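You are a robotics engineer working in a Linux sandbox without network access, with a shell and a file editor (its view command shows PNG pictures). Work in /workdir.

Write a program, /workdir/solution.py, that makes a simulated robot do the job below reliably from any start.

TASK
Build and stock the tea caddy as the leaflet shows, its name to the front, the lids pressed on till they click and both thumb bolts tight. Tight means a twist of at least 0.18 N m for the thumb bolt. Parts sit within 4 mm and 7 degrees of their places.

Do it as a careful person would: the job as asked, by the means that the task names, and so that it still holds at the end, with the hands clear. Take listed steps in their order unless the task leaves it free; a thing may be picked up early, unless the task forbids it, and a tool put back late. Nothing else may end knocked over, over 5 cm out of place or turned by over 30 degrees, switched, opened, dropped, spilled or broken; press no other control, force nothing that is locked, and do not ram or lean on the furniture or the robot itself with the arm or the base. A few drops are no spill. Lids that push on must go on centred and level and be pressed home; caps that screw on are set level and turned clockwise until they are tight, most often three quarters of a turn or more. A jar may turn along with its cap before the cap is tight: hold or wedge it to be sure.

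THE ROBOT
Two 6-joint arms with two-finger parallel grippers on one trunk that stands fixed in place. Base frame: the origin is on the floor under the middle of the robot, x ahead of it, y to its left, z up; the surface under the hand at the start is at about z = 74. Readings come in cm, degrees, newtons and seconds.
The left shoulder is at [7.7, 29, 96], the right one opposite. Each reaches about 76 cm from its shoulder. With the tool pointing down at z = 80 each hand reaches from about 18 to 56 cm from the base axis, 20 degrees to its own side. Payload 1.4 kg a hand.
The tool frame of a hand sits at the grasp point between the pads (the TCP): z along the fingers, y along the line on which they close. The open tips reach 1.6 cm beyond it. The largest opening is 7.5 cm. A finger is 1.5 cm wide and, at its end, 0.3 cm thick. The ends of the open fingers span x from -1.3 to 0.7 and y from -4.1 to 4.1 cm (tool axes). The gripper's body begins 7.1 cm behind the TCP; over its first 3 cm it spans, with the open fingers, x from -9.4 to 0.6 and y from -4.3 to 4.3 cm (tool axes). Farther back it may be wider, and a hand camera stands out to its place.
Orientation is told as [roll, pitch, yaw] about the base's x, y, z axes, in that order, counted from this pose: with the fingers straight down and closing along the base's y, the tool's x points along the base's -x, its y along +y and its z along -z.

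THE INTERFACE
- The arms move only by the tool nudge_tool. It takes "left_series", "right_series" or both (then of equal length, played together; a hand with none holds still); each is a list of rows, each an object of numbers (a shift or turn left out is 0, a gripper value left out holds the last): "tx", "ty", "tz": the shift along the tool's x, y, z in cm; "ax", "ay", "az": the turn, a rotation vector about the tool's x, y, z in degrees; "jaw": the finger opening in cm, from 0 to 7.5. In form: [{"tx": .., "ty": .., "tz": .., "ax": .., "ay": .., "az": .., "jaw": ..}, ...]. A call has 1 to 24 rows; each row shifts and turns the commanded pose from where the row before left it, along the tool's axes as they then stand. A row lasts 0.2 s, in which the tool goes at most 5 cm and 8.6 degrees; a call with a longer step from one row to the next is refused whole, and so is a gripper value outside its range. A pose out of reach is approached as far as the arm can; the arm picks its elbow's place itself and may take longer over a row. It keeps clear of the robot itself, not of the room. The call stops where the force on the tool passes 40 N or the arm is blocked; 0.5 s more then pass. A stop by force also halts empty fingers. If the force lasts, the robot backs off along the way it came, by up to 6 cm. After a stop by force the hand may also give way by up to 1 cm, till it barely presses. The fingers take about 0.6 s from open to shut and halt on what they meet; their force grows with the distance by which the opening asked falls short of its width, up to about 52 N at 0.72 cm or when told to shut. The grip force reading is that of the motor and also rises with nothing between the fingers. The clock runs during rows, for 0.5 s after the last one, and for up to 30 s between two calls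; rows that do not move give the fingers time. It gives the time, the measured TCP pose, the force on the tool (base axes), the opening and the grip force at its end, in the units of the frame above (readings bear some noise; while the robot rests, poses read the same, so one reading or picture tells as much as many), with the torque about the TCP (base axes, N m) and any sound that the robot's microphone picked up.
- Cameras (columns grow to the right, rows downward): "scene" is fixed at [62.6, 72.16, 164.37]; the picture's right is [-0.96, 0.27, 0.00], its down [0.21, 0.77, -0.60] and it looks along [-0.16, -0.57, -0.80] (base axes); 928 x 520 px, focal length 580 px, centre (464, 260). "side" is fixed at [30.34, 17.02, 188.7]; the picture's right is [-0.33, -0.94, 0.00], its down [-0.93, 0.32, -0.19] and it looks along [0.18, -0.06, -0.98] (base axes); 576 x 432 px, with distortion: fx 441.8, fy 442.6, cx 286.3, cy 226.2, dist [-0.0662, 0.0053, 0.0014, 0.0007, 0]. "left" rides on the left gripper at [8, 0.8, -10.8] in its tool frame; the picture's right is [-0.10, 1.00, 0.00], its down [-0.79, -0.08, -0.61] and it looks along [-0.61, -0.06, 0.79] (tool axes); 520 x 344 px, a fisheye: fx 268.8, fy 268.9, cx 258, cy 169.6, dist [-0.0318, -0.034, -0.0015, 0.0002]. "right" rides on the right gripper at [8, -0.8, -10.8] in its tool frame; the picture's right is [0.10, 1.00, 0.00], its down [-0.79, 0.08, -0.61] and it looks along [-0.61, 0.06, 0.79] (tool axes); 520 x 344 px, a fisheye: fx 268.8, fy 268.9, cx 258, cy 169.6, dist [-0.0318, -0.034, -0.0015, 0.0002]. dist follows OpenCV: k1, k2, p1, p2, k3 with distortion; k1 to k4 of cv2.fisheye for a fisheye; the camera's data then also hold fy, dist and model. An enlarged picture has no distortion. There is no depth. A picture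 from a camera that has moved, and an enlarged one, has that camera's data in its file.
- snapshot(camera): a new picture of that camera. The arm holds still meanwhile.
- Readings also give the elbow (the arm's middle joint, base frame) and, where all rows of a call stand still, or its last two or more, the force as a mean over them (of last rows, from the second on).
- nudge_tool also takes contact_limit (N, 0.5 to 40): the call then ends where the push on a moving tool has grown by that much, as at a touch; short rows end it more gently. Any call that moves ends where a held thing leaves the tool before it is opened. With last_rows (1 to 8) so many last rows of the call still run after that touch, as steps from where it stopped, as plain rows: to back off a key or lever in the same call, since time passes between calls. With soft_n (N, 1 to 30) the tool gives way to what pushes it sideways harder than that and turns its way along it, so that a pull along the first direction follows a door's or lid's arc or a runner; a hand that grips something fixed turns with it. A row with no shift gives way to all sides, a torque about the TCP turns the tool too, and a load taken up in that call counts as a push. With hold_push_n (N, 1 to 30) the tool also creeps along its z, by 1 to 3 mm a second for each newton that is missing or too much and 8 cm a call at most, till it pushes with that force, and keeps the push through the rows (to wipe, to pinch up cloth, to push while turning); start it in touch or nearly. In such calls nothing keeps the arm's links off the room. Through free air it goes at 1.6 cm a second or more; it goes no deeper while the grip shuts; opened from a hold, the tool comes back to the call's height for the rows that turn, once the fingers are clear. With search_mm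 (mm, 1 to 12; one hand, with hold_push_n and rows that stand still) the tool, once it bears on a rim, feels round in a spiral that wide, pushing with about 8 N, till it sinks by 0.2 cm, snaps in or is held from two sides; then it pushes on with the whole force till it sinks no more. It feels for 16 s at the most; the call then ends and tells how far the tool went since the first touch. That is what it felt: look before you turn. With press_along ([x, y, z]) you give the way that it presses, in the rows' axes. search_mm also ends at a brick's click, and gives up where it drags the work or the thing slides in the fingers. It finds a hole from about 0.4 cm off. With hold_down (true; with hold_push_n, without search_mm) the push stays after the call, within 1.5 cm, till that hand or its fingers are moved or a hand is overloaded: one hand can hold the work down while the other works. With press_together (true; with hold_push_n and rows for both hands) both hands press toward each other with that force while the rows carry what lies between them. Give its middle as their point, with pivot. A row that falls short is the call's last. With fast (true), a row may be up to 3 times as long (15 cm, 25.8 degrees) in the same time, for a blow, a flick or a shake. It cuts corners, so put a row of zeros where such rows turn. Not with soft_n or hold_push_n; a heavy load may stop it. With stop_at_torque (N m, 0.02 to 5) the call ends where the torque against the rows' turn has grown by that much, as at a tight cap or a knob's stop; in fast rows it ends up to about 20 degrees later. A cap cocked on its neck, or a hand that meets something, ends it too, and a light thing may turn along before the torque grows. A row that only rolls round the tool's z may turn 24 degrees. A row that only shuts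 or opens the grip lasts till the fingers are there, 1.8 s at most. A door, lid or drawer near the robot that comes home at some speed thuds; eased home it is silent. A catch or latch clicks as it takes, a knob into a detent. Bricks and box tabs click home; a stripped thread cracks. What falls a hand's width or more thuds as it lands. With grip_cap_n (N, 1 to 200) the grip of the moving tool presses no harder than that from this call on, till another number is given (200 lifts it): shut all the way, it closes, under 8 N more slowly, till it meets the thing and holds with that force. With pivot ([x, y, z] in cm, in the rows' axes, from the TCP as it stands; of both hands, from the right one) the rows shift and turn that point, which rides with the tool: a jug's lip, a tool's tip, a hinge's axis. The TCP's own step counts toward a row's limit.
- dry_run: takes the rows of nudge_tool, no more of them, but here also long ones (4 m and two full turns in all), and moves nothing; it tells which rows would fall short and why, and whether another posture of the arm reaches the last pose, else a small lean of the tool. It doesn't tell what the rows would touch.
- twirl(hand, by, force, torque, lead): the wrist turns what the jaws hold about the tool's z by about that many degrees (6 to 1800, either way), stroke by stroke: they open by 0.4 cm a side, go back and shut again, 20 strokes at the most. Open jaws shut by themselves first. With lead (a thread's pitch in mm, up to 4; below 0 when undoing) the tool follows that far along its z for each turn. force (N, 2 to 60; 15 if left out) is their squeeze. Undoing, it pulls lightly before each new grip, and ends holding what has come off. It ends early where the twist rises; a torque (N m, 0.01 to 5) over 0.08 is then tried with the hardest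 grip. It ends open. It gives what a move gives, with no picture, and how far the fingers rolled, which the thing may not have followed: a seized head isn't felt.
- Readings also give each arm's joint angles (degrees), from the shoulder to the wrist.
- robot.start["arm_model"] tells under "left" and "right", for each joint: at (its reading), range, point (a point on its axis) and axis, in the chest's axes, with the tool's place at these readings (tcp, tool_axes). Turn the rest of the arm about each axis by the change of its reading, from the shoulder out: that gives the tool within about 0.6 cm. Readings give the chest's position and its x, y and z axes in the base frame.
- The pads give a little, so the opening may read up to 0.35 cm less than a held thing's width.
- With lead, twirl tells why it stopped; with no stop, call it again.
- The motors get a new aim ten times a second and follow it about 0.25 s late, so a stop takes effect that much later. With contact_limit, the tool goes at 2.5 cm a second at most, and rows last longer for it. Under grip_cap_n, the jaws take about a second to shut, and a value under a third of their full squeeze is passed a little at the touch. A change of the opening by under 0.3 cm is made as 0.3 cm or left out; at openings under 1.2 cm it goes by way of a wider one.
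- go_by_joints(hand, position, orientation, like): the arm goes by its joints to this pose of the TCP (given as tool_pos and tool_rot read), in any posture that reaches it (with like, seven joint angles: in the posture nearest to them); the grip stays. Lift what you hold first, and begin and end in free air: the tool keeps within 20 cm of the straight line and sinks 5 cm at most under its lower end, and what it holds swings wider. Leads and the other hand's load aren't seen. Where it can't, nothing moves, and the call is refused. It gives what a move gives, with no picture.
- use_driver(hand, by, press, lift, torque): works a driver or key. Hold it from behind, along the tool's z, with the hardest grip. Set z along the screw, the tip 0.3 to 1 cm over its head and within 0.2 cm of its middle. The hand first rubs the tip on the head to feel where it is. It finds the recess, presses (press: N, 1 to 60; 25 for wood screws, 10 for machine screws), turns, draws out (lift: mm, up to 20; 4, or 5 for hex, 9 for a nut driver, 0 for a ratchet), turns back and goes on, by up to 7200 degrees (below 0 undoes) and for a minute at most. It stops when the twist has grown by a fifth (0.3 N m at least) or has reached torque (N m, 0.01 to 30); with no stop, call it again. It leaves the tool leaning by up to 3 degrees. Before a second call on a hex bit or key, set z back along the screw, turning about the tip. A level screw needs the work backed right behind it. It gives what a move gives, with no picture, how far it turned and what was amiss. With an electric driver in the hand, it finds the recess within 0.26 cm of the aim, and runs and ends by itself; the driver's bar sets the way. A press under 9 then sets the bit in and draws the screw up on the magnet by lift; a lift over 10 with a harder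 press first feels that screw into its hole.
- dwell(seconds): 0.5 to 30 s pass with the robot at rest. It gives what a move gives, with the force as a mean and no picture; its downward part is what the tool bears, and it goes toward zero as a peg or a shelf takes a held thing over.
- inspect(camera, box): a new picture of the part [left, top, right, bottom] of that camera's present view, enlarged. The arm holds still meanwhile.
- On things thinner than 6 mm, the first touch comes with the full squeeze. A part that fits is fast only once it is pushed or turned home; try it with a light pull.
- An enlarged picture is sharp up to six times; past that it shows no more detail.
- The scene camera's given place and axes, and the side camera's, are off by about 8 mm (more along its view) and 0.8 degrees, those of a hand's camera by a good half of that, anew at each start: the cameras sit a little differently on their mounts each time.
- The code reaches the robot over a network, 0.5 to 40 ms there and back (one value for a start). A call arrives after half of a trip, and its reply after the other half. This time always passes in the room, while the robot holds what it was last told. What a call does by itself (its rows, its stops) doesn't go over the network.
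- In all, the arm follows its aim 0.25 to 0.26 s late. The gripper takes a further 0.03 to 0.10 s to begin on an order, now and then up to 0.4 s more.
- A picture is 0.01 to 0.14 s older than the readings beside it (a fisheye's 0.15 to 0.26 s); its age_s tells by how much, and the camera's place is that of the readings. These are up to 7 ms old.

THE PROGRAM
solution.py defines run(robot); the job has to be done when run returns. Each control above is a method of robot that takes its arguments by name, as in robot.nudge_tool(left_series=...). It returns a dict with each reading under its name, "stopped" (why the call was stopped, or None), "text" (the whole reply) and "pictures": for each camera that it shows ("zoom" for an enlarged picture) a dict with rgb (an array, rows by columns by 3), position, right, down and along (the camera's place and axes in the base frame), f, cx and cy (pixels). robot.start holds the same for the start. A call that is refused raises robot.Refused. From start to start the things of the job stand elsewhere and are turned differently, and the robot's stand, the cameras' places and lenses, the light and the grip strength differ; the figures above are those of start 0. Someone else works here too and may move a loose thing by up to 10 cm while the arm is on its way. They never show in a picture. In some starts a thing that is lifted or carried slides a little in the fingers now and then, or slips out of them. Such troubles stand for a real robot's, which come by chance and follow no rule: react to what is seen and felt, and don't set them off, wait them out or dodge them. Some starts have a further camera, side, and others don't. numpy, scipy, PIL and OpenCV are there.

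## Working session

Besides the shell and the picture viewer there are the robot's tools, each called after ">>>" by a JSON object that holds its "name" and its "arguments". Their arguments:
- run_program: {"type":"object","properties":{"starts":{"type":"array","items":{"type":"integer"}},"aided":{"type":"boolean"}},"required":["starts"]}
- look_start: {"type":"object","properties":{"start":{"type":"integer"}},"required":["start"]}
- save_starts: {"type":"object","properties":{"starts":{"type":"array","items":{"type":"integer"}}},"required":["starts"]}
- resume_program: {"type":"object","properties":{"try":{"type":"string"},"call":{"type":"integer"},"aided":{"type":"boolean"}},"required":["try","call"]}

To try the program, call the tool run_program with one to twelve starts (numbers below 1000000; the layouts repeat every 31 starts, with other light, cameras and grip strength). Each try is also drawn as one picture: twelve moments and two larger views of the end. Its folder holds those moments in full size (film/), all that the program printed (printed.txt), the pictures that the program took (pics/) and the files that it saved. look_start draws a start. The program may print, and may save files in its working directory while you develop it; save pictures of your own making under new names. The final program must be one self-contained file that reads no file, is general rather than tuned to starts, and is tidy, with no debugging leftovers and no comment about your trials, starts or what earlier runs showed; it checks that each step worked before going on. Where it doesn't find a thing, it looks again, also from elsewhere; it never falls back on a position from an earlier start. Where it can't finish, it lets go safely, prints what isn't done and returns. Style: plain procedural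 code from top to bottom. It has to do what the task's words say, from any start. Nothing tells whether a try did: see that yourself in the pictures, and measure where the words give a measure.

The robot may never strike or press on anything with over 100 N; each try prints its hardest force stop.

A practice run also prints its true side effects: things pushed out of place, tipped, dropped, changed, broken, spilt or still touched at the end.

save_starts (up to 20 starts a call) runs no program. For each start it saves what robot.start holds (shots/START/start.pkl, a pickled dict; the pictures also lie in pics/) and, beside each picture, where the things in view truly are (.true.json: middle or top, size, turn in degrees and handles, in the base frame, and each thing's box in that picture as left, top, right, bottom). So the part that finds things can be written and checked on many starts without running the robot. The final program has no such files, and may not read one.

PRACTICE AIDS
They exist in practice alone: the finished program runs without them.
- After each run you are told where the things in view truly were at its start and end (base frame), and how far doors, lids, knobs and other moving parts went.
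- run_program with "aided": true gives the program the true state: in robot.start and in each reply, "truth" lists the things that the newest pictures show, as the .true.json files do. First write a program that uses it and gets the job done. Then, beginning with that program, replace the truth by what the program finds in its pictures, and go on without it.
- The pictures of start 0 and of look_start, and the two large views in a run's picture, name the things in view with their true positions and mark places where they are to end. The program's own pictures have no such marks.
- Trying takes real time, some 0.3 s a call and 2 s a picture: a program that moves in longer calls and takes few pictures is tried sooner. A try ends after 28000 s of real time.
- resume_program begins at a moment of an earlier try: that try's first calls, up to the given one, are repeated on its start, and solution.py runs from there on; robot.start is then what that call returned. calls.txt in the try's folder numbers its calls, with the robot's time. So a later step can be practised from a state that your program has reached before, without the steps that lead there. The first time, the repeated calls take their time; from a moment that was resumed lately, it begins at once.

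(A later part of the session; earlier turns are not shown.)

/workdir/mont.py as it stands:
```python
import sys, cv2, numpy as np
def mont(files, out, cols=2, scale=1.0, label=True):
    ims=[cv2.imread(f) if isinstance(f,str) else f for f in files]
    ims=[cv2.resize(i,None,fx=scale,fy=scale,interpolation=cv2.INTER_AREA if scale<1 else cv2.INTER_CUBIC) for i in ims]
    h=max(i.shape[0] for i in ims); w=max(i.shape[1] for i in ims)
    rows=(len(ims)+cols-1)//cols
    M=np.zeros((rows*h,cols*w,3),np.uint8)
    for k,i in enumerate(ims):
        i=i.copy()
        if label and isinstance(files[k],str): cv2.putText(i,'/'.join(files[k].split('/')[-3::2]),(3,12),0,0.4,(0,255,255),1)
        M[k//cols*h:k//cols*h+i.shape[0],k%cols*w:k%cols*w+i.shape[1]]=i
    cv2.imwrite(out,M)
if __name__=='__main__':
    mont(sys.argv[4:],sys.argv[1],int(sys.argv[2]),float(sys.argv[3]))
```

>>> {"name": "run_program", "arguments": {"starts": [0,1,2,3,4,5,6,8,10,13,14,18]}}

```text
start 0: the program ran to its end; ended at 23 s after 20 calls; force stops 0; side effects: none; picture: runs/010_start0/film.png
truly, at the start (base frame, cm): tea caddy middle [53.0, 10.3, 76.0], turned -88.0 degrees; long divider middle [39.8, 8.0, 75.8], turned -91.0 degrees; short divider middle [56.8, -12.3, 75.8], turned -90.0 degrees; short divider middle [56.8, -16.5, 75.8], turned -90.0 degrees; short divider middle [56.8, -20.7, 75.8], turned -90.0 degrees; sugar carton middle [69.9, -26.2, 76.3], turned -150.0 degrees; coffee carton middle [34.9, -21.5, 76.3], turned 115.0 degrees; creamer carton middle [80.9, -28.8, 76.3], turned -55.0 degrees; cocoa carton middle [40.7, -10.6, 76.3], turned -3.0 degrees; black tea tin middle [56.4, 34.1, 77.7], turned 81.0 degrees; green tea tin middle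 [69.1, 21.6, 77.7], turned 34.0 degrees; camomile tin middle [33.9, 49.9, 77.7], turned -32.0 degrees; spoon beaker middle [52.2, 46.7, 77.7], turned 128.0 degrees; handle post middle [44.8, -28.6, 79.2], turned -107.0 degrees; handle post middle [43.2, -34.0, 79.2], turned -107.0 degrees; handle bar middle [32.0, 2.3, 75.0], turned -95.0 degrees
truly, at the end (base frame, cm): tea caddy middle [53.0, 10.3, 76.0], turned -88.0 degrees; long divider middle [39.8, 8.0, 75.8], turned -91.0 degrees; short divider middle [56.8, -12.3, 75.8], turned -90.0 degrees; short divider middle [56.8, -16.5, 75.8], turned -90.0 degrees; short divider middle [56.8, -20.7, 75.8], turned -90.0 degrees; sugar carton middle [69.9, -26.2, 76.3], turned -150.0 degrees; coffee carton middle [34.9, -21.5, 76.3], turned 115.0 degrees; creamer carton middle [80.9, -28.8, 76.3], turned -55.0 degrees; cocoa carton middle [40.7, -10.6, 76.3], turned -3.0 degrees; black tea tin middle [56.4, 34.1, 77.7], turned 81.0 degrees; green tea tin middle [69.1, 21.6, 77.7], turned 34.0 degrees; camomile tin middle [33.9, 49.9, 77.7], turned -32.0 degrees; spoon beaker middle [52.2, 46.7, 77.7], turned 128.0 degrees; handle post middle [44.8, -28.6, 79.2], turned -107.0 degrees; handle post middle [43.2, -34.0, 79.2], turned -107.0 degrees; handle bar middle [32.0, 2.3, 75.0], turned -95.0 degrees
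left True [-0.06 -0.03  0.07  0.37  0.1  -0.1 ] [-41. -15. 103.  78.  84. -25.] None
right True [ 0.05 -0.04  0.08 -0.13  0.4  -0.1 ] [-41. -15. 103.  78.  83. -25.] None
left True [-0.06 -0.1  -0.16 -0.68  0.    0.34] [-26. -10. 106.  76.  58. -74.] None
right True [-0.24  0.15 -0.23  0.67 -0.3  -0.51] [-26. -10. 106.  76.  58. -74.] None
left True [-0.    0.06  0.01  0.29  0.3  -0.1 ] [25. 11. 92. 72. 91. 10.] None
right True [-0.1  -0.05 -0.01 -0.38  0.2   0.2 ] [25. 11. 92. 72. 91. 10.] None
left True [ 0.04  0.02  0.22 -0.15  0.3   0.19] [-14.   8.  99.  57.  91.   6.] None
right True [-0.09 -0.09  0.31  0.15  0.3  -0.19] [-14.   8. 100.  57.  91.   6.] None
real 2201.296778202057 2235.707525730133 22.8

start 1: the program ran to its end; ended at 22 s after 20 calls; force stops 0; side effects: none; picture: runs/010_start1/film.png
truly, at the start (base frame, cm): tea caddy middle [46.4, 20.3, 76.0], turned -91.0 degrees; long divider middle [33.3, 16.8, 75.8], turned -86.0 degrees; short divider middle [48.4, -1.8, 75.8], turned -89.0 degrees; short divider middle [48.4, -6.0, 75.8], turned -89.0 degrees; short divider middle [48.4, -10.2, 75.8], turned -89.0 degrees; sugar carton middle [36.5, -5.5, 76.3], turned -83.0 degrees; coffee carton middle [26.0, -20.6, 76.3], turned 20.0 degrees; creamer carton middle [35.2, -21.2, 76.3], turned -30.0 degrees; cocoa carton middle [34.1, -13.3, 76.3], turned 1.0 degrees; black tea tin middle [60.5, 54.4, 77.7], turned 46.0 degrees; green tea tin middle [26.0, 59.2, 77.7], turned 39.0 degrees; camomile tin middle [43.8, 43.9, 77.7], turned -174.0 degrees; spoon beaker middle [44.3, 60.3, 77.7], turned 91.0 degrees; handle post middle [51.7, -17.6, 79.2], turned -101.0 degrees; handle post middle [50.6, -23.1, 79.2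], turned -101.0 degrees; handle bar middle [25.3, 21.5, 75.0], turned -95.0 degrees
truly, at the end (base frame, cm): tea caddy middle [46.4, 20.3, 76.0], turned -91.0 degrees; long divider middle [33.3, 16.8, 75.8], turned -86.0 degrees; short divider middle [48.4, -1.8, 75.8], turned -89.0 degrees; short divider middle [48.4, -6.0, 75.8], turned -89.0 degrees; short divider middle [48.4, -10.2, 75.8], turned -89.0 degrees; sugar carton middle [36.5, -5.5, 76.3], turned -83.0 degrees; coffee carton middle [26.0, -20.6, 76.3], turned 20.0 degrees; creamer carton middle [35.2, -21.2, 76.3], turned -30.0 degrees; cocoa carton middle [34.1, -13.3, 76.3], turned 1.0 degrees; black tea tin middle [60.5, 54.4, 77.7], turned 46.0 degrees; green tea tin middle [26.0, 59.2, 77.7], turned 39.0 degrees; camomile tin middle [43.8, 43.9, 77.7], turned -174.0 degrees; spoon beaker middle [44.3, 60.3, 77.7], turned 91.0 degrees; handle post middle [51.7, -17.6, 79.2], turned -101.0 degrees; handle post middle [50.6, -23.1, 79.2], turned -101.0 degrees; handle bar middle [25.3, 21.5, 75.0], turned -95.0 degrees
left True [-0.32  0.05  0.   -0.1  -0.3   0.  ] [-41. -15. 103.  79.  83. -26.] None
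right True [-0.24 -0.    0.13 -0.55  0.    0.19] [-41. -16. 103.  79.  84. -26.] None
left True [-0.1  -0.32 -0.08 -0.14 -0.2   0.25] [-26. -10. 106.  76.  58. -74.] None
right True [ 0.01  0.36 -0.15  0.08 -0.1  -0.34] [-26. -10. 106.  76.  58. -73.] None
left True [ 0.1   0.    0.06  0.36  0.2  -0.4 ] [25. 11. 92. 72. 91. 10.] None
right True [-0.1  -0.21  0.15  0.51  0.2   0.1 ] [25. 10. 92. 72. 90. 10.] None
left True [ 0.03  0.08  0.21 -0.2   0.4  -0.  ] [-14.   8.  99.  57.  91.   6.] None
right True [ 0.06  0.07  0.34 -0.12  0.4   0.29] [-14.   8.  99.  58.  92.   5.] None
real 2164.02308678627 2201.8881347179413 21.6

start 2: the program ran to its end; ended at 24 s after 20 calls; force stops 0; side effects: none; picture: runs/010_start2/film.png
truly, at the start (base frame, cm): tea caddy middle [47.6, -0.2, 76.0], turned -95.0 degrees; long divider middle [34.9, 3.8, 75.8], turned -86.0 degrees; short divider middle [51.8, -22.3, 75.8], turned -90.0 degrees; short divider middle [51.8, -26.5, 75.8], turned -90.0 degrees; short divider middle [51.8, -30.7, 75.8], turned -90.0 degrees; sugar carton middle [69.4, -25.7, 76.3], turned -2.0 degrees; coffee carton middle [39.4, -33.7, 76.3], turned 1.0 degrees; creamer carton middle [71.3, -35.1, 76.3], turned 81.0 degrees; cocoa carton middle [40.9, -52.6, 76.3], turned 135.0 degrees; black tea tin middle [66.3, 33.3, 77.7], turned -154.0 degrees; green tea tin middle [60.7, 12.6, 77.7], turned 111.0 degrees; camomile tin middle [26.9, 36.8, 77.7], turned 171.0 degrees; spoon beaker middle [49.7, 23.9, 77.7], turned -172.0 degrees; handle post middle [50.3, -38.3, 79.2], turned -89.0 degrees; handle post middle [50.4, -43.9, 79.2], turned -89.0 degrees; handle bar middle [30.2, -32.8, 75.0], turned -79.0 degrees
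truly, at the end (base frame, cm): tea caddy middle [47.6, -0.2, 76.0], turned -95.0 degrees; long divider middle [34.9, 3.8, 75.8], turned -86.0 degrees; short divider middle [51.8, -22.3, 75.8], turned -90.0 degrees; short divider middle [51.8, -26.5, 75.8], turned -90.0 degrees; short divider middle [51.8, -30.7, 75.8], turned -90.0 degrees; sugar carton middle [69.4, -25.7, 76.3], turned -2.0 degrees; coffee carton middle [39.4, -33.7, 76.3], turned 1.0 degrees; creamer carton middle [71.3, -35.1, 76.3], turned 81.0 degrees; cocoa carton middle [40.9, -52.6, 76.3], turned 135.0 degrees; black tea tin middle [66.3, 33.3, 77.7], turned -154.0 degrees; green tea tin middle [60.7, 12.6, 77.7], turned 111.0 degrees; camomile tin middle [26.9, 36.8, 77.7], turned 171.0 degrees; spoon beaker middle [49.7, 23.9, 77.7], turned -172.0 degrees; handle post middle [50.3, -38.3, 79.2], turned -89.0 degrees; handle post middle [50.4, -43.9, 79.2], turned -89.0 degrees; handle bar middle [30.2, -32.8, 75.0], turned -79.0 degrees
left True [ 0.07  0.    0.06 -0.    0.3  -0.39] [-41. -15. 103.  78.  83. -26.] None
right True [-0.04 -0.05  0.14 -0.33  0.4  -0.1 ] [-41. -15. 103.  78.  84. -25.] None
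left True [-0.25  0.02 -0.24 -0.2  -0.39  1.1 ] [-26. -11. 107.  76.  58. -73.] None
right True [-0.2   0.12 -0.28  0.72 -0.19 -0.59] [-26. -10. 106.  76.  58. -74.] None
left True [-0.03  0.01  0.05  0.08  0.3  -0.2 ] [25. 11. 92. 72. 91. 10.] None
right True [-0.21  0.02  0.13 -0.26  0.3   0.4 ] [25. 10. 93. 72. 91. 10.] None
left True [ 0.16 -0.01  0.53  0.32  0.5  -0.29] [-14.   8.  99.  58.  92.   6.] None
right True [ 0.04 -0.13  0.38  0.09  0.5  -0.39] [-14.   8.  99.  58.  92.   6.] None
real 2163.3464579582214 2204.126772403717 24.3

start 3: the program ran to its end; ended at 24 s after 20 calls; force stops 0; side effects: none; picture: runs/010_start3/film.png
truly, at the start (base frame, cm): tea caddy middle [49.5, -0.4, 76.0], turned 84.0 degrees; long divider middle [36.0, 0.3, 75.8], turned -89.0 degrees; short divider middle [53.6, -21.6, 75.8], turned -85.0 degrees; short divider middle [53.9, -25.8, 75.8], turned -85.0 degrees; short divider middle [54.3, -30.0, 75.8], turned -85.0 degrees; sugar carton middle [28.1, -25.5, 76.3], turned -110.0 degrees; coffee carton middle [41.6, -28.7, 76.3], turned 94.0 degrees; creamer carton middle [52.9, -52.2, 76.3], turned -55.0 degrees; cocoa carton middle [33.5, -46.6, 76.3], turned -161.0 degrees; black tea tin middle [47.7, 23.6, 77.7], turned 14.0 degrees; green tea tin middle [61.9, 37.6, 77.7], turned -10.0 degrees; camomile tin middle [46.0, 37.9, 77.7], turned -90.0 degrees; spoon beaker middle [28.5, 36.3, 77.7], turned -89.0 degrees; handle post middle [52.1, -36.8, 79.2], turned -98.0 degrees; handle post middle [51.3, -42.3, 79.2], turned -98.0 degrees; handle bar middle [26.4, -2.5, 75.0], turned -89.0 degrees
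truly, at the end (base frame, cm): tea caddy middle [49.5, -0.4, 76.0], turned 84.0 degrees; long divider middle [36.0, 0.3, 75.8], turned -89.0 degrees; short divider middle [53.6, -21.6, 75.8], turned -85.0 degrees; short divider middle [53.9, -25.8, 75.8], turned -85.0 degrees; short divider middle [54.3, -30.0, 75.8], turned -85.0 degrees; sugar carton middle [28.1, -25.5, 76.3], turned -110.0 degrees; coffee carton middle [41.6, -28.7, 76.3], turned 94.0 degrees; creamer carton middle [52.9, -52.2, 76.3], turned -55.0 degrees; cocoa carton middle [33.5, -46.6, 76.3], turned -161.0 degrees; black tea tin middle [47.7, 23.6, 77.7], turned 14.0 degrees; green tea tin middle [61.9, 37.6, 77.7], turned -10.0 degrees; camomile tin middle [46.0, 37.9, 77.7], turned -90.0 degrees; spoon beaker middle [28.5, 36.3, 77.7], turned -89.0 degrees; handle post middle [52.1, -36.8, 79.2], turned -98.0 degrees; handle post middle [51.3, -42.3, 79.2], turned -98.0 degrees; handle bar middle [26.4, -2.5, 75.0], turned -89.0 degrees
left True [-0.07  0.1   0.08  0.17  0.3  -0.1 ] [-41. -15. 103.  78.  83. -25.] None
right True [ 0.04  0.04  0.07 -0.02  0.3   0.29] [-41. -15. 103.  78.  83. -26.] None
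left True [-0.26 -0.19 -0.19 -0.62 -0.29  0.59] [-27. -10. 106.  76.  58. -74.] None
right True [-0.14  0.07 -0.23  0.41 -0.39 -0.76] [-26. -11. 106.  76.  58. -73.] None
left True [-0.01  0.04  0.07  0.18  0.3  -0.2 ] [25. 11. 92. 72. 91. 10.] None
right True [ 0.04 -0.12  0.07 -0.09  0.3   0.1 ] [25. 11. 92. 72. 91. 10.] None
left True [-0.08 -0.08  0.25  0.43  0.3   0.1 ] [-14.   8. 100.  57.  92.   6.] None
right True [ 0.05  0.19  0.2  -0.37  0.2   0.1 ] [-14.   8.  99.  58.  92.   6.] None
real 2199.6065187454224 2235.213520050049 23.6

start 4: the program ran to its end; ended at 23 s after 20 calls; force stops 0; side effects: none; picture: runs/010_start4/film.png
truly, at the start (base frame, cm): tea caddy middle [44.2, 17.1, 76.0], turned -90.0 degrees; long divider middle [31.7, 8.0, 75.8], turned -99.0 degrees; short divider middle [54.8, -5.2, 75.8], turned -100.0 degrees; short divider middle [54.1, -9.4, 75.8], turned -100.0 degrees; short divider middle [53.4, -13.5, 75.8], turned -100.0 degrees; sugar carton middle [39.2, -9.3, 76.3], turned 87.0 degrees; coffee carton middle [32.7, -17.0, 76.3], turned 106.0 degrees; creamer carton middle [27.1, -32.5, 76.3], turned 57.0 degrees; cocoa carton middle [21.5, -20.5, 76.3], turned -127.0 degrees; black tea tin middle [49.6, 48.1, 77.7], turned -63.0 degrees; green tea tin middle [39.6, 52.3, 77.7], turned -175.0 degrees; camomile tin middle [25.5, 56.2, 77.7], turned 120.0 degrees; spoon beaker middle [56.6, 32.3, 77.7], turned -134.0 degrees; handle post middle [53.9, -23.8, 79.2], turned -86.0 degrees; handle post middle [54.3, -29.4, 79.2], turned -86.0 degrees; handle bar middle [22.4, 5.6, 75.0], turned -90.0 degrees
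truly, at the end (base frame, cm): tea caddy middle [44.2, 17.1, 76.0], turned -90.0 degrees; long divider middle [31.7, 8.0, 75.8], turned -99.0 degrees; short divider middle [54.8, -5.2, 75.8], turned -100.0 degrees; short divider middle [54.1, -9.4, 75.8], turned -100.0 degrees; short divider middle [53.4, -13.5, 75.8], turned -100.0 degrees; sugar carton middle [39.2, -9.3, 76.3], turned 87.0 degrees; coffee carton middle [32.7, -17.0, 76.3], turned 106.0 degrees; creamer carton middle [27.1, -32.5, 76.3], turned 57.0 degrees; cocoa carton middle [21.5, -20.5, 76.3], turned -127.0 degrees; black tea tin middle [49.6, 48.1, 77.7], turned -63.0 degrees; green tea tin middle [39.6, 52.3, 77.7], turned -175.0 degrees; camomile tin middle [25.5, 56.2, 77.7], turned 120.0 degrees; spoon beaker middle [56.6, 32.3, 77.7], turned -134.0 degrees; handle post middle [53.9, -23.8, 79.2], turned -86.0 degrees; handle post middle [54.3, -29.4, 79.2], turned -86.0 degrees; handle bar middle [22.4, 5.6, 75.0], turned -90.0 degrees
left True [-0.11 -0.01  0.14  0.15  0.3  -0.19] [-41. -15. 103.  79.  83. -26.] None
right True [ 0.06 -0.11  0.15 -0.27  0.    0.48] [-41. -15. 103.  79.  84. -25.] None
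left True [-0.16 -0.16 -0.26 -0.6  -0.19  0.93] [-26. -10. 106.  76.  58. -73.] None
right True [-0.24  0.09 -0.19 -0.2  -0.1  -0.92] [-26. -11. 107.  75.  58. -73.] None
left True [-0.14  0.11  0.09  0.47  0.   -0.4 ] [25. 11. 92. 72. 91. 10.] None
right True [-0.2  -0.02  0.13 -0.07 -0.1   0.4 ] [25. 11. 92. 72. 91.  9.] None
left True [ 0.14  0.1   0.18 -0.5   0.7  -0.  ] [-14.   8. 100.  57.  91.   6.] None
right True [ 0.03  0.11  0.18 -0.07  0.4   0.1 ] [-14.   8. 100.  57.  92.   6.] None
real 2161.3459191322327 2201.2276298999786 22.5

start 5: the program ran to its end; ended at 23 s after 20 calls; force stops 0; side effects: none; picture: runs/010_start5/film.png
truly, at the start (base frame, cm): tea caddy middle [44.1, 2.8, 76.0], turned -95.0 degrees; long divider middle [29.3, 5.4, 75.8], turned -86.0 degrees; short divider middle [50.1, -18.8, 75.8], turned -78.0 degrees; short divider middle [50.9, -22.9, 75.8], turned -78.0 degrees; short divider middle [51.8, -27.0, 75.8], turned -78.0 degrees; sugar carton middle [38.7, -42.8, 76.3], turned -36.0 degrees; coffee carton middle [25.0, -36.0, 76.3], turned -139.0 degrees; creamer carton middle [37.1, -33.9, 76.3], turned 174.0 degrees; cocoa carton middle [24.4, -22.2, 76.3], turned -154.0 degrees; black tea tin middle [43.0, 24.7, 77.7], turned -18.0 degrees; green tea tin middle [41.2, 36.0, 77.7], turned 72.0 degrees; camomile tin middle [60.7, 29.0, 77.7], turned 53.0 degrees; spoon beaker middle [48.9, 44.4, 77.7], turned 177.0 degrees; handle post middle [54.7, -34.4, 79.2], turned -96.0 degrees; handle post middle [54.2, -40.0, 79.2], turned -96.0 degrees; handle bar middle [22.7, 3.7, 75.0], turned -89.0 degrees
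truly, at the end (base frame, cm): tea caddy middle [44.1, 2.8, 76.0], turned -95.0 degrees; long divider middle [29.3, 5.4, 75.8], turned -86.0 degrees; short divider middle [50.1, -18.8, 75.8], turned -78.0 degrees; short divider middle [50.9, -22.9, 75.8], turned -78.0 degrees; short divider middle [51.8, -27.0, 75.8], turned -78.0 degrees; sugar carton middle [38.7, -42.8, 76.3], turned -36.0 degrees; coffee carton middle [25.0, -36.0, 76.3], turned -139.0 degrees; creamer carton middle [37.1, -33.9, 76.3], turned 174.0 degrees; cocoa carton middle [24.4, -22.2, 76.3], turned -154.0 degrees; black tea tin middle [43.0, 24.7, 77.7], turned -18.0 degrees; green tea tin middle [41.2, 36.0, 77.7], turned 72.0 degrees; camomile tin middle [60.7, 29.0, 77.7], turned 53.0 degrees; spoon beaker middle [48.9, 44.4, 77.7], turned 177.0 degrees; handle post middle [54.7, -34.4, 79.2], turned -96.0 degrees; handle post middle [54.2, -40.0, 79.2], turned -96.0 degrees; handle bar middle [22.7, 3.7, 75.0], turned -89.0 degrees
left True [ 0.02 -0.06  0.12  0.13  0.3   0.1 ] [-41. -15. 103.  79.  83. -26.] None
right True [-0.04 -0.01  0.03 -0.1   0.3  -0.  ] [-41. -15. 103.  78.  83. -26.] None
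left True [-0.24  0.03 -0.23 -0.58 -0.6   0.51] [-26. -11. 107.  76.  58. -73.] None
right True [-0.21  0.09 -0.16  0.67 -0.3  -0.51] [-26. -10. 106.  76.  58. -74.] None
left True [ 0.16  0.08  0.15  0.15  0.5  -0.5 ] [25. 11. 92. 72. 91. 10.] None
right True [ 0.01 -0.04  0.07 -0.29  0.4   0.1 ] [25. 11. 92. 72. 91. 10.] None
left True [-0.3  -0.18  0.29  0.35  0.2   0.19] [-14.   7. 100.  57.  92.   6.] None
right True [ 0.09 -0.06  0.34 -0.15  0.3   0.19] [-14.   8.  99.  58.  92.   6.] None
real 2202.0909690856934 2236.185027360916 22.8

start 6: the program ran to its end; ended at 24 s after 20 calls; force stops 0; side effects: none; picture: runs/010_start6/film.png
truly, at the start (base frame, cm): tea caddy middle [42.0, 3.3, 76.0], turned -90.0 degrees; long divider middle [29.8, 4.6, 75.8], turned -99.0 degrees; short divider middle [45.4, -19.0, 75.8], turned -93.0 degrees; short divider middle [45.2, -23.2, 75.8], turned -93.0 degrees; short divider middle [45.0, -27.4, 75.8], turned -93.0 degrees; sugar carton middle [63.4, -25.2, 76.3], turned 140.0 degrees; coffee carton middle [22.0, -28.8, 76.3], turned 7.0 degrees; creamer carton middle [32.2, -21.9, 76.3], turned 40.0 degrees; cocoa carton middle [31.0, -38.5, 76.3], turned 126.0 degrees; black tea tin middle [50.2, 38.8, 77.7], turned 71.0 degrees; green tea tin middle [55.5, 0.7, 77.7], turned -69.0 degrees; camomile tin middle [53.2, 30.5, 77.7], turned 77.0 degrees; spoon beaker middle [32.9, 43.7, 77.7], turned 21.0 degrees; handle post middle [41.2, -34.2, 79.2], turned -88.0 degrees; handle post middle [41.4, -39.8, 79.2], turned -88.0 degrees; handle bar middle [21.5, -7.0, 75.0], turned -95.0 degrees
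truly, at the end (base frame, cm): tea caddy middle [42.0, 3.3, 76.0], turned -90.0 degrees; long divider middle [29.8, 4.6, 75.8], turned -99.0 degrees; short divider middle [45.4, -19.0, 75.8], turned -93.0 degrees; short divider middle [45.2, -23.2, 75.8], turned -93.0 degrees; short divider middle [45.0, -27.4, 75.8], turned -93.0 degrees; sugar carton middle [63.4, -25.2, 76.3], turned 140.0 degrees; coffee carton middle [22.0, -28.8, 76.3], turned 7.0 degrees; creamer carton middle [32.2, -21.9, 76.3], turned 40.0 degrees; cocoa carton middle [31.0, -38.5, 76.3], turned 126.0 degrees; black tea tin middle [50.2, 38.8, 77.7], turned 71.0 degrees; green tea tin middle [55.5, 0.7, 77.7], turned -69.0 degrees; camomile tin middle [53.2, 30.5, 77.7], turned 77.0 degrees; spoon beaker middle [32.9, 43.7, 77.7], turned 21.0 degrees; handle post middle [41.2, -34.2, 79.2], turned -88.0 degrees; handle post middle [41.4, -39.8, 79.2], turned -88.0 degrees; handle bar middle [21.5, -7.0, 75.0], turned -95.0 degrees
left True [-0.13 -0.06  0.1   0.15  0.4   0.19] [-42. -15. 103.  78.  83. -26.] None
right True [-0.04 -0.12  0.02 -0.05  0.    0.19] [-41. -15. 103.  79.  84. -25.] None
left True [-0.07 -0.08 -0.19 -0.88 -0.3   0.34] [-26. -10. 106.  76.  58. -74.] None
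right True [-0.23  0.08 -0.14  0.53 -0.2  -0.42] [-27. -11. 106.  76.  58. -74.] None
left True [-0.32  0.01 -0.23  0.4   0.2   0.  ] [25. 10. 93. 71. 91. 10.] None
right True [-0.02  0.23  0.01 -0.29  0.2   0.1 ] [25. 11. 92. 72. 91.  9.] None
left True [ 0.15  0.37  0.47 -0.43  0.4  -0.1 ] [-14.   8.  99.  58.  91.   6.] None
right True [-0.02 -0.09  0.45  0.1   0.6   0.  ] [-14.   8.  99.  57.  92.   6.] None
real 2125.9261174201965 2169.196480989456 24.1

start 8: the program ran to its end; ended at 21 s after 20 calls; force stops 0; side effects: none; picture: runs/010_start8/film.png
truly, at the start (base frame, cm): tea caddy middle [52.3, 4.5, 76.0], turned -90.0 degrees; long divider middle [40.5, 1.7, 75.8], turned -96.0 degrees; short divider middle [57.8, -16.6, 75.8], turned -92.0 degrees; short divider middle [57.6, -20.8, 75.8], turned -92.0 degrees; short divider middle [57.4, -25.0, 75.8], turned -92.0 degrees; sugar carton middle [48.2, -37.7, 76.3], turned -103.0 degrees; coffee carton middle [57.2, -47.3, 76.3], turned 30.0 degrees; creamer carton middle [33.7, -21.8, 76.3], turned -102.0 degrees; cocoa carton middle [42.1, -19.4, 76.3], turned -23.0 degrees; black tea tin middle [41.5, 45.7, 77.7], turned 63.0 degrees; green tea tin middle [68.5, 40.0, 77.7], turned -113.0 degrees; camomile tin middle [51.1, 46.5, 77.7], turned -104.0 degrees; spoon beaker middle [64.7, 22.0, 77.7], turned -66.0 degrees; handle post middle [56.6, -31.7, 79.2], turned -86.0 degrees; handle post middle [57.0, -37.3, 79.2], turned -86.0 degrees; handle bar middle [33.4, 3.0, 75.0], turned -87.0 degrees
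truly, at the end (base frame, cm): tea caddy middle [52.3, 4.5, 76.0], turned -90.0 degrees; long divider middle [40.5, 1.7, 75.8], turned -96.0 degrees; short divider middle [57.8, -16.6, 75.8], turned -92.0 degrees; short divider middle [57.6, -20.8, 75.8], turned -92.0 degrees; short divider middle [57.4, -25.0, 75.8], turned -92.0 degrees; sugar carton middle [48.2, -37.7, 76.3], turned -103.0 degrees; coffee carton middle [57.2, -47.3, 76.3], turned 30.0 degrees; creamer carton middle [33.7, -21.8, 76.3], turned -102.0 degrees; cocoa carton middle [42.1, -19.4, 76.3], turned -23.0 degrees; black tea tin middle [41.5, 45.7, 77.7], turned 63.0 degrees; green tea tin middle [68.5, 40.0, 77.7], turned -113.0 degrees; camomile tin middle [51.1, 46.5, 77.7], turned -104.0 degrees; spoon beaker middle [64.7, 22.0, 77.7], turned -66.0 degrees; handle post middle [56.6, -31.7, 79.2], turned -86.0 degrees; handle post middle [57.0, -37.3, 79.2], turned -86.0 degrees; handle bar middle [33.4, 3.0, 75.0], turned -87.0 degrees
left True [-0.24  0.15  0.13 -0.05 -0.1   0.19] [-41. -15. 103.  79.  83. -25.] None
right True [ 0.01 -0.03  0.07 -0.47  0.3   0.1 ] [-41. -15. 103.  78.  84. -25.] None
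left True [-0.23 -0.41 -0.19 -0.44 -0.2   0.25] [-27. -10. 106.  76.  58. -74.] None
right True [-0.19  0.05 -0.17  0.77 -0.1  -0.5 ] [-26. -10. 106.  76.  58. -74.] None
left True [-0.    0.12 -0.06  0.6  -0.    0.  ] [25. 11. 92. 72. 91. 10.] None
right True [-0.1  -0.08  0.05 -0.28  0.3   0.2 ] [25. 10. 92. 72. 91. 10.] None
left True [-0.05  0.    0.15 -0.53  0.1  -0.1 ] [-14.   8.  99.  57.  91.   5.] None
right True [ 0.03 -0.02  0.19 -0.03  0.4  -0.1 ] [-14.   8.  99.  57.  92.   6.] None
real 2125.5989899635315 2163.7873454093933 21.1

start 10: the program ran to its end; ended at 21 s after 20 calls; force stops 0; side effects: none; picture: runs/010_start10/film.png
truly, at the start (base frame, cm): tea caddy middle [51.6, 18.3, 76.0], turned -92.0 degrees; long divider middle [39.5, 21.4, 75.8], turned -96.0 degrees; short divider middle [59.1, -3.7, 75.8], turned -93.0 degrees; short divider middle [58.8, -7.9, 75.8], turned -93.0 degrees; short divider middle [58.6, -12.1, 75.8], turned -93.0 degrees; sugar carton middle [30.0, -7.4, 76.3], turned 11.0 degrees; coffee carton middle [44.8, -8.4, 76.3], turned -6.0 degrees; creamer carton middle [47.0, -20.3, 76.3], turned 27.0 degrees; cocoa carton middle [38.2, -18.2, 76.3], turned -48.0 degrees; black tea tin middle [69.3, 44.4, 77.7], turned 67.0 degrees; green tea tin middle [50.1, 61.7, 77.7], turned 133.0 degrees; camomile tin middle [56.7, 40.2, 77.7], turned -154.0 degrees; spoon beaker middle [37.6, 59.5, 77.7], turned 58.0 degrees; handle post middle [59.3, -20.8, 79.2], turned -122.0 degrees; handle post middle [56.4, -25.5, 79.2], turned -122.0 degrees; handle bar middle [33.2, 21.4, 75.0], turned -90.0 degrees
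truly, at the end (base frame, cm): tea caddy middle [51.6, 18.3, 76.0], turned -92.0 degrees; long divider middle [39.5, 21.4, 75.8], turned -96.0 degrees; short divider middle [59.1, -3.7, 75.8], turned -93.0 degrees; short divider middle [58.8, -7.9, 75.8], turned -93.0 degrees; short divider middle [58.6, -12.1, 75.8], turned -93.0 degrees; sugar carton middle [30.0, -7.4, 76.3], turned 11.0 degrees; coffee carton middle [44.8, -8.4, 76.3], turned -6.0 degrees; creamer carton middle [47.0, -20.3, 76.3], turned 27.0 degrees; cocoa carton middle [38.2, -18.2, 76.3], turned -48.0 degrees; black tea tin middle [69.3, 44.4, 77.7], turned 67.0 degrees; green tea tin middle [50.1, 61.7, 77.7], turned 133.0 degrees; camomile tin middle [56.7, 40.2, 77.7], turned -154.0 degrees; spoon beaker middle [37.6, 59.5, 77.7], turned 58.0 degrees; handle post middle [59.3, -20.8, 79.2], turned -122.0 degrees; handle post middle [56.4, -25.5, 79.2], turned -122.0 degrees; handle bar middle [33.2, 21.4, 75.0], turned -90.0 degrees
left True [ 0.1  -0.01  0.16  0.27  0.6  -0.09] [-41. -15. 103.  78.  83. -25.] None
right True [ 0.   -0.    0.09 -0.4   0.   -0.  ] [-41. -15. 103.  79.  84. -25.] None
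left True [-0.27  0.09 -0.32 -1.07 -0.19  0.51] [-26. -11. 107.  76.  58. -74.] None
right True [-0.05 -0.06 -0.15  0.44 -0.1  -0.25] [-26. -11. 107.  76.  58. -74.] None
left True [ 0.07 -0.06 -0.06  0.2   0.4   0.  ] [25. 11. 92. 72. 91. 10.] None
right True [ 0.02  0.09 -0.02 -0.07  0.2   0.3 ] [25. 11. 92. 72. 91.  9.] None
left True [-0.03 -0.16  0.55  0.5   0.4   0.  ] [-14.   8.  99.  58.  92.   6.] None
right True [ 0.1  -0.08  0.37 -0.18  0.5  -0.29] [-14.   8.  99.  58.  92.   6.] None
real 2125.750061273575 2165.4189631938934 20.8

start 13: the program ran to its end; ended at 22 s after 20 calls; force stops 0; side effects: none; picture: runs/010_start13/film.png
truly, at the start (base frame, cm): tea caddy middle [54.5, 14.0, 76.0], turned -86.0 degrees; long divider middle [41.1, 15.2, 75.8], turned -93.0 degrees; short divider middle [57.4, -9.1, 75.8], turned -88.0 degrees; short divider middle [57.5, -13.3, 75.8], turned -88.0 degrees; short divider middle [57.7, -17.4, 75.8], turned -88.0 degrees; sugar carton middle [32.6, -0.5, 76.3], turned -81.0 degrees; coffee carton middle [59.9, -41.0, 76.3], turned -70.0 degrees; creamer carton middle [34.3, -27.8, 76.3], turned -31.0 degrees; cocoa carton middle [38.6, -9.7, 76.3], turned -53.0 degrees; black tea tin middle [70.7, 31.5, 77.7], turned 147.0 degrees; green tea tin middle [33.7, 53.1, 77.7], turned 92.0 degrees; camomile tin middle [60.7, 39.5, 77.7], turned 170.0 degrees; spoon beaker middle [73.2, 47.8, 77.7], turned -18.0 degrees; handle post middle [49.9, -24.8, 79.2], turned -121.0 degrees; handle post middle [47.0, -29.6, 79.2], turned -121.0 degrees; handle bar middle [32.4, 20.2, 75.0], turned -91.0 degrees
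truly, at the end (base frame, cm): tea caddy middle [54.5, 14.0, 76.0], turned -86.0 degrees; long divider middle [41.1, 15.2, 75.8], turned -93.0 degrees; short divider middle [57.4, -9.1, 75.8], turned -88.0 degrees; short divider middle [57.5, -13.3, 75.8], turned -88.0 degrees; short divider middle [57.7, -17.4, 75.8], turned -88.0 degrees; sugar carton middle [32.6, -0.5, 76.3], turned -81.0 degrees; coffee carton middle [59.9, -41.0, 76.3], turned -70.0 degrees; creamer carton middle [34.3, -27.8, 76.3], turned -31.0 degrees; cocoa carton middle [38.6, -9.7, 76.3], turned -53.0 degrees; black tea tin middle [70.7, 31.5, 77.7], turned 147.0 degrees; green tea tin middle [33.7, 53.1, 77.7], turned 92.0 degrees; camomile tin middle [60.7, 39.5, 77.7], turned 170.0 degrees; spoon beaker middle [73.2, 47.8, 77.7], turned -18.0 degrees; handle post middle [49.9, -24.8, 79.2], turned -121.0 degrees; handle post middle [47.0, -29.6, 79.2], turned -121.0 degrees; handle bar middle [32.4, 20.2, 75.0], turned -91.0 degrees
left True [ 0.02  0.02  0.19  0.15  0.3  -0.19] [-41. -15. 103.  79.  83. -26.] None
right True [ 0.08  0.08  0.19 -0.15  0.3   0.19] [-41. -15. 102.  79.  83. -26.] None
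left True [-0.23 -0.13 -0.35 -0.77 -0.29  0.68] [-26. -10. 107.  76.  58. -74.] None
right True [-0.31 -0.05 -0.4   0.56 -0.09 -0.84] [-26. -11. 107.  76.  58. -73.] None
left True [0.21 0.21 0.1  0.51 0.2  0.1 ] [25. 11. 91. 72. 91. 10.] None
right True [-0.02 -0.04 -0.03 -0.67  0.    0.3 ] [25. 11. 92. 72. 92. 10.] None
left True [-0.08 -0.2   0.45 -0.38  0.5  -0.29] [-14.   7. 100.  58.  91.   5.] None
right True [-0.14 -0.17  0.36  0.72  0.1  -0.29] [-14.   8.  99.  58.  91.   6.] None
real 2199.4102098941803 2232.5691595077515 21.8

start 14: the program ran to its end; ended at 22 s after 20 calls; force stops 0; side effects: none; picture: runs/010_start14/film.png
truly, at the start (base frame, cm): tea caddy middle [47.3, 13.1, 76.0], turned -85.0 degrees; long divider middle [33.6, 13.5, 75.8], turned -90.0 degrees; short divider middle [51.8, -7.3, 75.8], turned -90.0 degrees; short divider middle [51.8, -11.5, 75.8], turned -90.0 degrees; short divider middle [51.8, -15.7, 75.8], turned -90.0 degrees; sugar carton middle [36.3, -13.6, 76.3], turned 2.0 degrees; coffee carton middle [26.9, -14.4, 76.3], turned 164.0 degrees; creamer carton middle [67.8, -23.1, 76.3], turned 19.0 degrees; cocoa carton middle [34.3, -23.3, 76.3], turned 70.0 degrees; black tea tin middle [45.3, 47.4, 77.7], turned 88.0 degrees; green tea tin middle [70.8, 45.5, 77.7], turned -159.0 degrees; camomile tin middle [38.9, 55.2, 77.7], turned -59.0 degrees; spoon beaker middle [60.7, 58.4, 77.7], turned 95.0 degrees; handle post middle [49.0, -22.2, 79.2], turned -92.0 degrees; handle post middle [48.8, -27.8, 79.2], turned -92.0 degrees; handle bar middle [27.9, 10.7, 75.0], turned -91.0 degrees
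truly, at the end (base frame, cm): tea caddy middle [47.3, 13.1, 76.0], turned -85.0 degrees; long divider middle [33.6, 13.5, 75.8], turned -90.0 degrees; short divider middle [51.8, -7.3, 75.8], turned -90.0 degrees; short divider middle [51.8, -11.5, 75.8], turned -90.0 degrees; short divider middle [51.8, -15.7, 75.8], turned -90.0 degrees; sugar carton middle [36.3, -13.6, 76.3], turned 2.0 degrees; coffee carton middle [26.9, -14.4, 76.3], turned 164.0 degrees; creamer carton middle [67.8, -23.1, 76.3], turned 19.0 degrees; cocoa carton middle [34.3, -23.3, 76.3], turned 70.0 degrees; black tea tin middle [45.3, 47.4, 77.7], turned 88.0 degrees; green tea tin middle [70.8, 45.5, 77.7], turned -159.0 degrees; camomile tin middle [38.9, 55.2, 77.7], turned -59.0 degrees; spoon beaker middle [60.7, 58.4, 77.7], turned 95.0 degrees; handle post middle [49.0, -22.2, 79.2], turned -92.0 degrees; handle post middle [48.8, -27.8, 79.2], turned -92.0 degrees; handle bar middle [27.9, 10.7, 75.0], turned -91.0 degrees
left True [ 0.02  0.11  0.04  0.07  0.3  -0.1 ] [-41. -15. 103.  78.  83. -25.] None
right True [-0.17 -0.08  0.2  -0.02  0.1   0.29] [-41. -15. 103.  79.  83. -26.] None
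left True [-0.27 -0.16 -0.19 -0.76 -0.29  0.84] [-27. -10. 106.  76.  58. -74.] None
right True [-0.15  0.38 -0.2   0.47 -0.29 -0.67] [-26. -10. 106.  76.  58. -74.] None
left True [-0.16  0.06  0.03  0.58  0.4  -0.2 ] [25. 10. 93. 72. 92. 10.] None
right True [-0.04  0.01  0.   -0.51  0.4  -0.1 ] [25. 11. 92. 72. 91. 10.] None
left True [ 0.02  0.15  0.28 -0.5   0.3  -0.  ] [-14.   8.  99.  57.  91.   6.] None
right True [-0.05 -0.27  0.24  0.38  0.2   0.29] [-14.   8.  99.  57.  91.   6.] None
real 2124.734803676605 2165.3582820892334 22.0

start 18: the program ran to its end; ended at 25 s after 20 calls; force stops 0; side effects: none; picture: runs/010_start18/film.png
truly, at the start (base frame, cm): tea caddy middle [45.9, 11.2, 76.0], turned -88.0 degrees; long divider middle [34.7, 8.3, 75.8], turned -91.0 degrees; short divider middle [42.7, -12.1, 75.8], turned -83.0 degrees; short divider middle [43.2, -16.2, 75.8], turned -83.0 degrees; short divider middle [43.7, -20.4, 75.8], turned -83.0 degrees; sugar carton middle [62.0, -1.8, 76.3], turned 44.0 degrees; coffee carton middle [55.0, -40.4, 76.3], turned -22.0 degrees; creamer carton middle [30.0, -22.0, 76.3], turned 97.0 degrees; cocoa carton middle [37.8, -40.8, 76.3], turned -140.0 degrees; black tea tin middle [59.5, 12.8, 77.7], turned -127.0 degrees; green tea tin middle [68.6, 49.9, 77.7], turned -42.0 degrees; camomile tin middle [36.2, 54.3, 77.7], turned -79.0 degrees; spoon beaker middle [55.9, 37.1, 77.7], turned 39.0 degrees; handle post middle [52.9, -26.7, 79.2], turned -89.0 degrees; handle post middle [53.0, -32.3, 79.2], turned -89.0 degrees; handle bar middle [25.6, 9.4, 75.0], turned -91.0 degrees
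truly, at the end (base frame, cm): tea caddy middle [45.9, 11.2, 76.0], turned -88.0 degrees; long divider middle [34.7, 8.3, 75.8], turned -91.0 degrees; short divider middle [42.7, -12.1, 75.8], turned -83.0 degrees; short divider middle [43.2, -16.2, 75.8], turned -83.0 degrees; short divider middle [43.7, -20.4, 75.8], turned -83.0 degrees; sugar carton middle [62.0, -1.8, 76.3], turned 44.0 degrees; coffee carton middle [55.0, -40.4, 76.3], turned -22.0 degrees; creamer carton middle [30.0, -22.0, 76.3], turned 97.0 degrees; cocoa carton middle [37.8, -40.8, 76.3], turned -140.0 degrees; black tea tin middle [59.5, 12.8, 77.7], turned -127.0 degrees; green tea tin middle [68.6, 49.9, 77.7], turned -42.0 degrees; camomile tin middle [36.2, 54.3, 77.7], turned -79.0 degrees; spoon beaker middle [55.9, 37.1, 77.7], turned 39.0 degrees; handle post middle [52.9, -26.7, 79.2], turned -89.0 degrees; handle post middle [53.0, -32.3, 79.2], turned -89.0 degrees; handle bar middle [25.6, 9.4, 75.0], turned -91.0 degrees
left True [-0.04  0.15  0.    0.45  0.3  -0.19] [-41. -16. 103.  78.  84. -25.] None
right True [-0.16 -0.05  0.1  -0.1   0.3  -0.  ] [-41. -16. 103.  79.  83. -26.] None
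left True [-0.26 -0.09  0.09 -0.62 -0.09  0.59] [-27. -10. 106.  77.  58. -74.] None
right True [-0.21  0.17 -0.2   0.43 -0.4  -0.42] [-26. -10. 106.  76.  58. -74.] None
left True [-0.03  0.16 -0.14  0.38  0.2  -0.2 ] [25. 11. 92. 72. 91. 10.] None
right True [-0.03 -0.04  0.08 -0.16  0.2   0.4 ] [25. 11. 92. 72. 91. 10.] None
left True [ 0.01  0.12  0.36 -0.5   0.2  -0.  ] [-14.   8.  99.  58.  91.   6.] None
right True [-0.13  0.19  0.25 -0.3   0.3  -0.  ] [-14.   8. 100.  57.  92.   6.] None
real 2165.548392534256 2206.490892648697 24.9
```

```bash
cd /workdir; grep real runs/010*/printed.txt; cat runs/010_start0/printed.txt
```

```text
runs/010_start0/printed.txt:real 2201.296778202057 2235.707525730133 22.8
runs/010_start1/printed.txt:real 2164.02308678627 2201.8881347179413 21.6
runs/010_start10/printed.txt:real 2125.750061273575 2165.4189631938934 20.8
runs/010_start13/printed.txt:real 2199.4102098941803 2232.5691595077515 21.8
runs/010_start14/printed.txt:real 2124.734803676605 2165.3582820892334 22.0
runs/010_start18/printed.txt:real 2165.548392534256 2206.490892648697 24.9
runs/010_start2/printed.txt:real 2163.3464579582214 2204.126772403717 24.3
runs/010_start3/printed.txt:real 2199.6065187454224 2235.213520050049 23.6
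runs/010_start4/printed.txt:real 2161.3459191322327 2201.2276298999786 22.5
runs/010_start5/printed.txt:real 2202.0909690856934 2236.185027360916 22.8
runs/010_start6/printed.txt:real 2125.9261174201965 2169.196480989456 24.1
runs/010_start8/printed.txt:real 2125.5989899635315 2163.7873454093933 21.1
left True [-0.06 -0.03  0.07  0.37  0.1  -0.1 ] [-41. -15. 103.  78.  84. -25.] None
right True [ 0.05 -0.04  0.08 -0.13  0.4  -0.1 ] [-41. -15. 103.  78.  83. -25.] None
left True [-0.06 -0.1  -0.16 -0.68  0.    0.34] [-26. -10. 106.  76.  58. -74.] None
right True [-0.24  0.15 -0.23  0.67 -0.3  -0.51] [-26. -10. 106.  76.  58. -74.] None
left True [-0.    0.06  0.01  0.29  0.3  -0.1 ] [25. 11. 92. 72. 91. 10.] None
right True [-0.1  -0.05 -0.01 -0.38  0.2   0.2 ] [25. 11. 92. 72. 91. 10.] None
left True [ 0.04  0.02  0.22 -0.15  0.3   0.19] [-14.   8.  99.  57.  91.   6.] None
right True [-0.09 -0.09  0.31  0.15  0.3  -0.19] [-14.   8. 100.  57.  91.   6.] None
real 2201.296778202057 2235.707525730133 22.8
```

```bash
cd /workdir; python3 - <<'E'
import pickle,numpy as np
from mont import mont
S=[0,1,2,3,4,5,6,8,10,13,14,18]
D={s:pickle.load(open(f'runs/010_start{s}/pics.pkl','rb')) for s in S}
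print({s:[p['cam'][:2] for p in D[s]].count('si') for s in S})
mont([D[s][2]['rgb'][...,::-1].copy() for s in S],'tmp/a.png',3,.62)
mont([p['rgb'][...,::-1].copy() for p in D[13] if p['cam'] in('left','right')],'tmp/b.png',4,.8)
E
```

```text
{0: 2, 1: 2, 2: 2, 3: 2, 4: 2, 5: 2, 6: 2, 8: 2, 10: 2, 13: 2, 14: 2, 18: 2}
```

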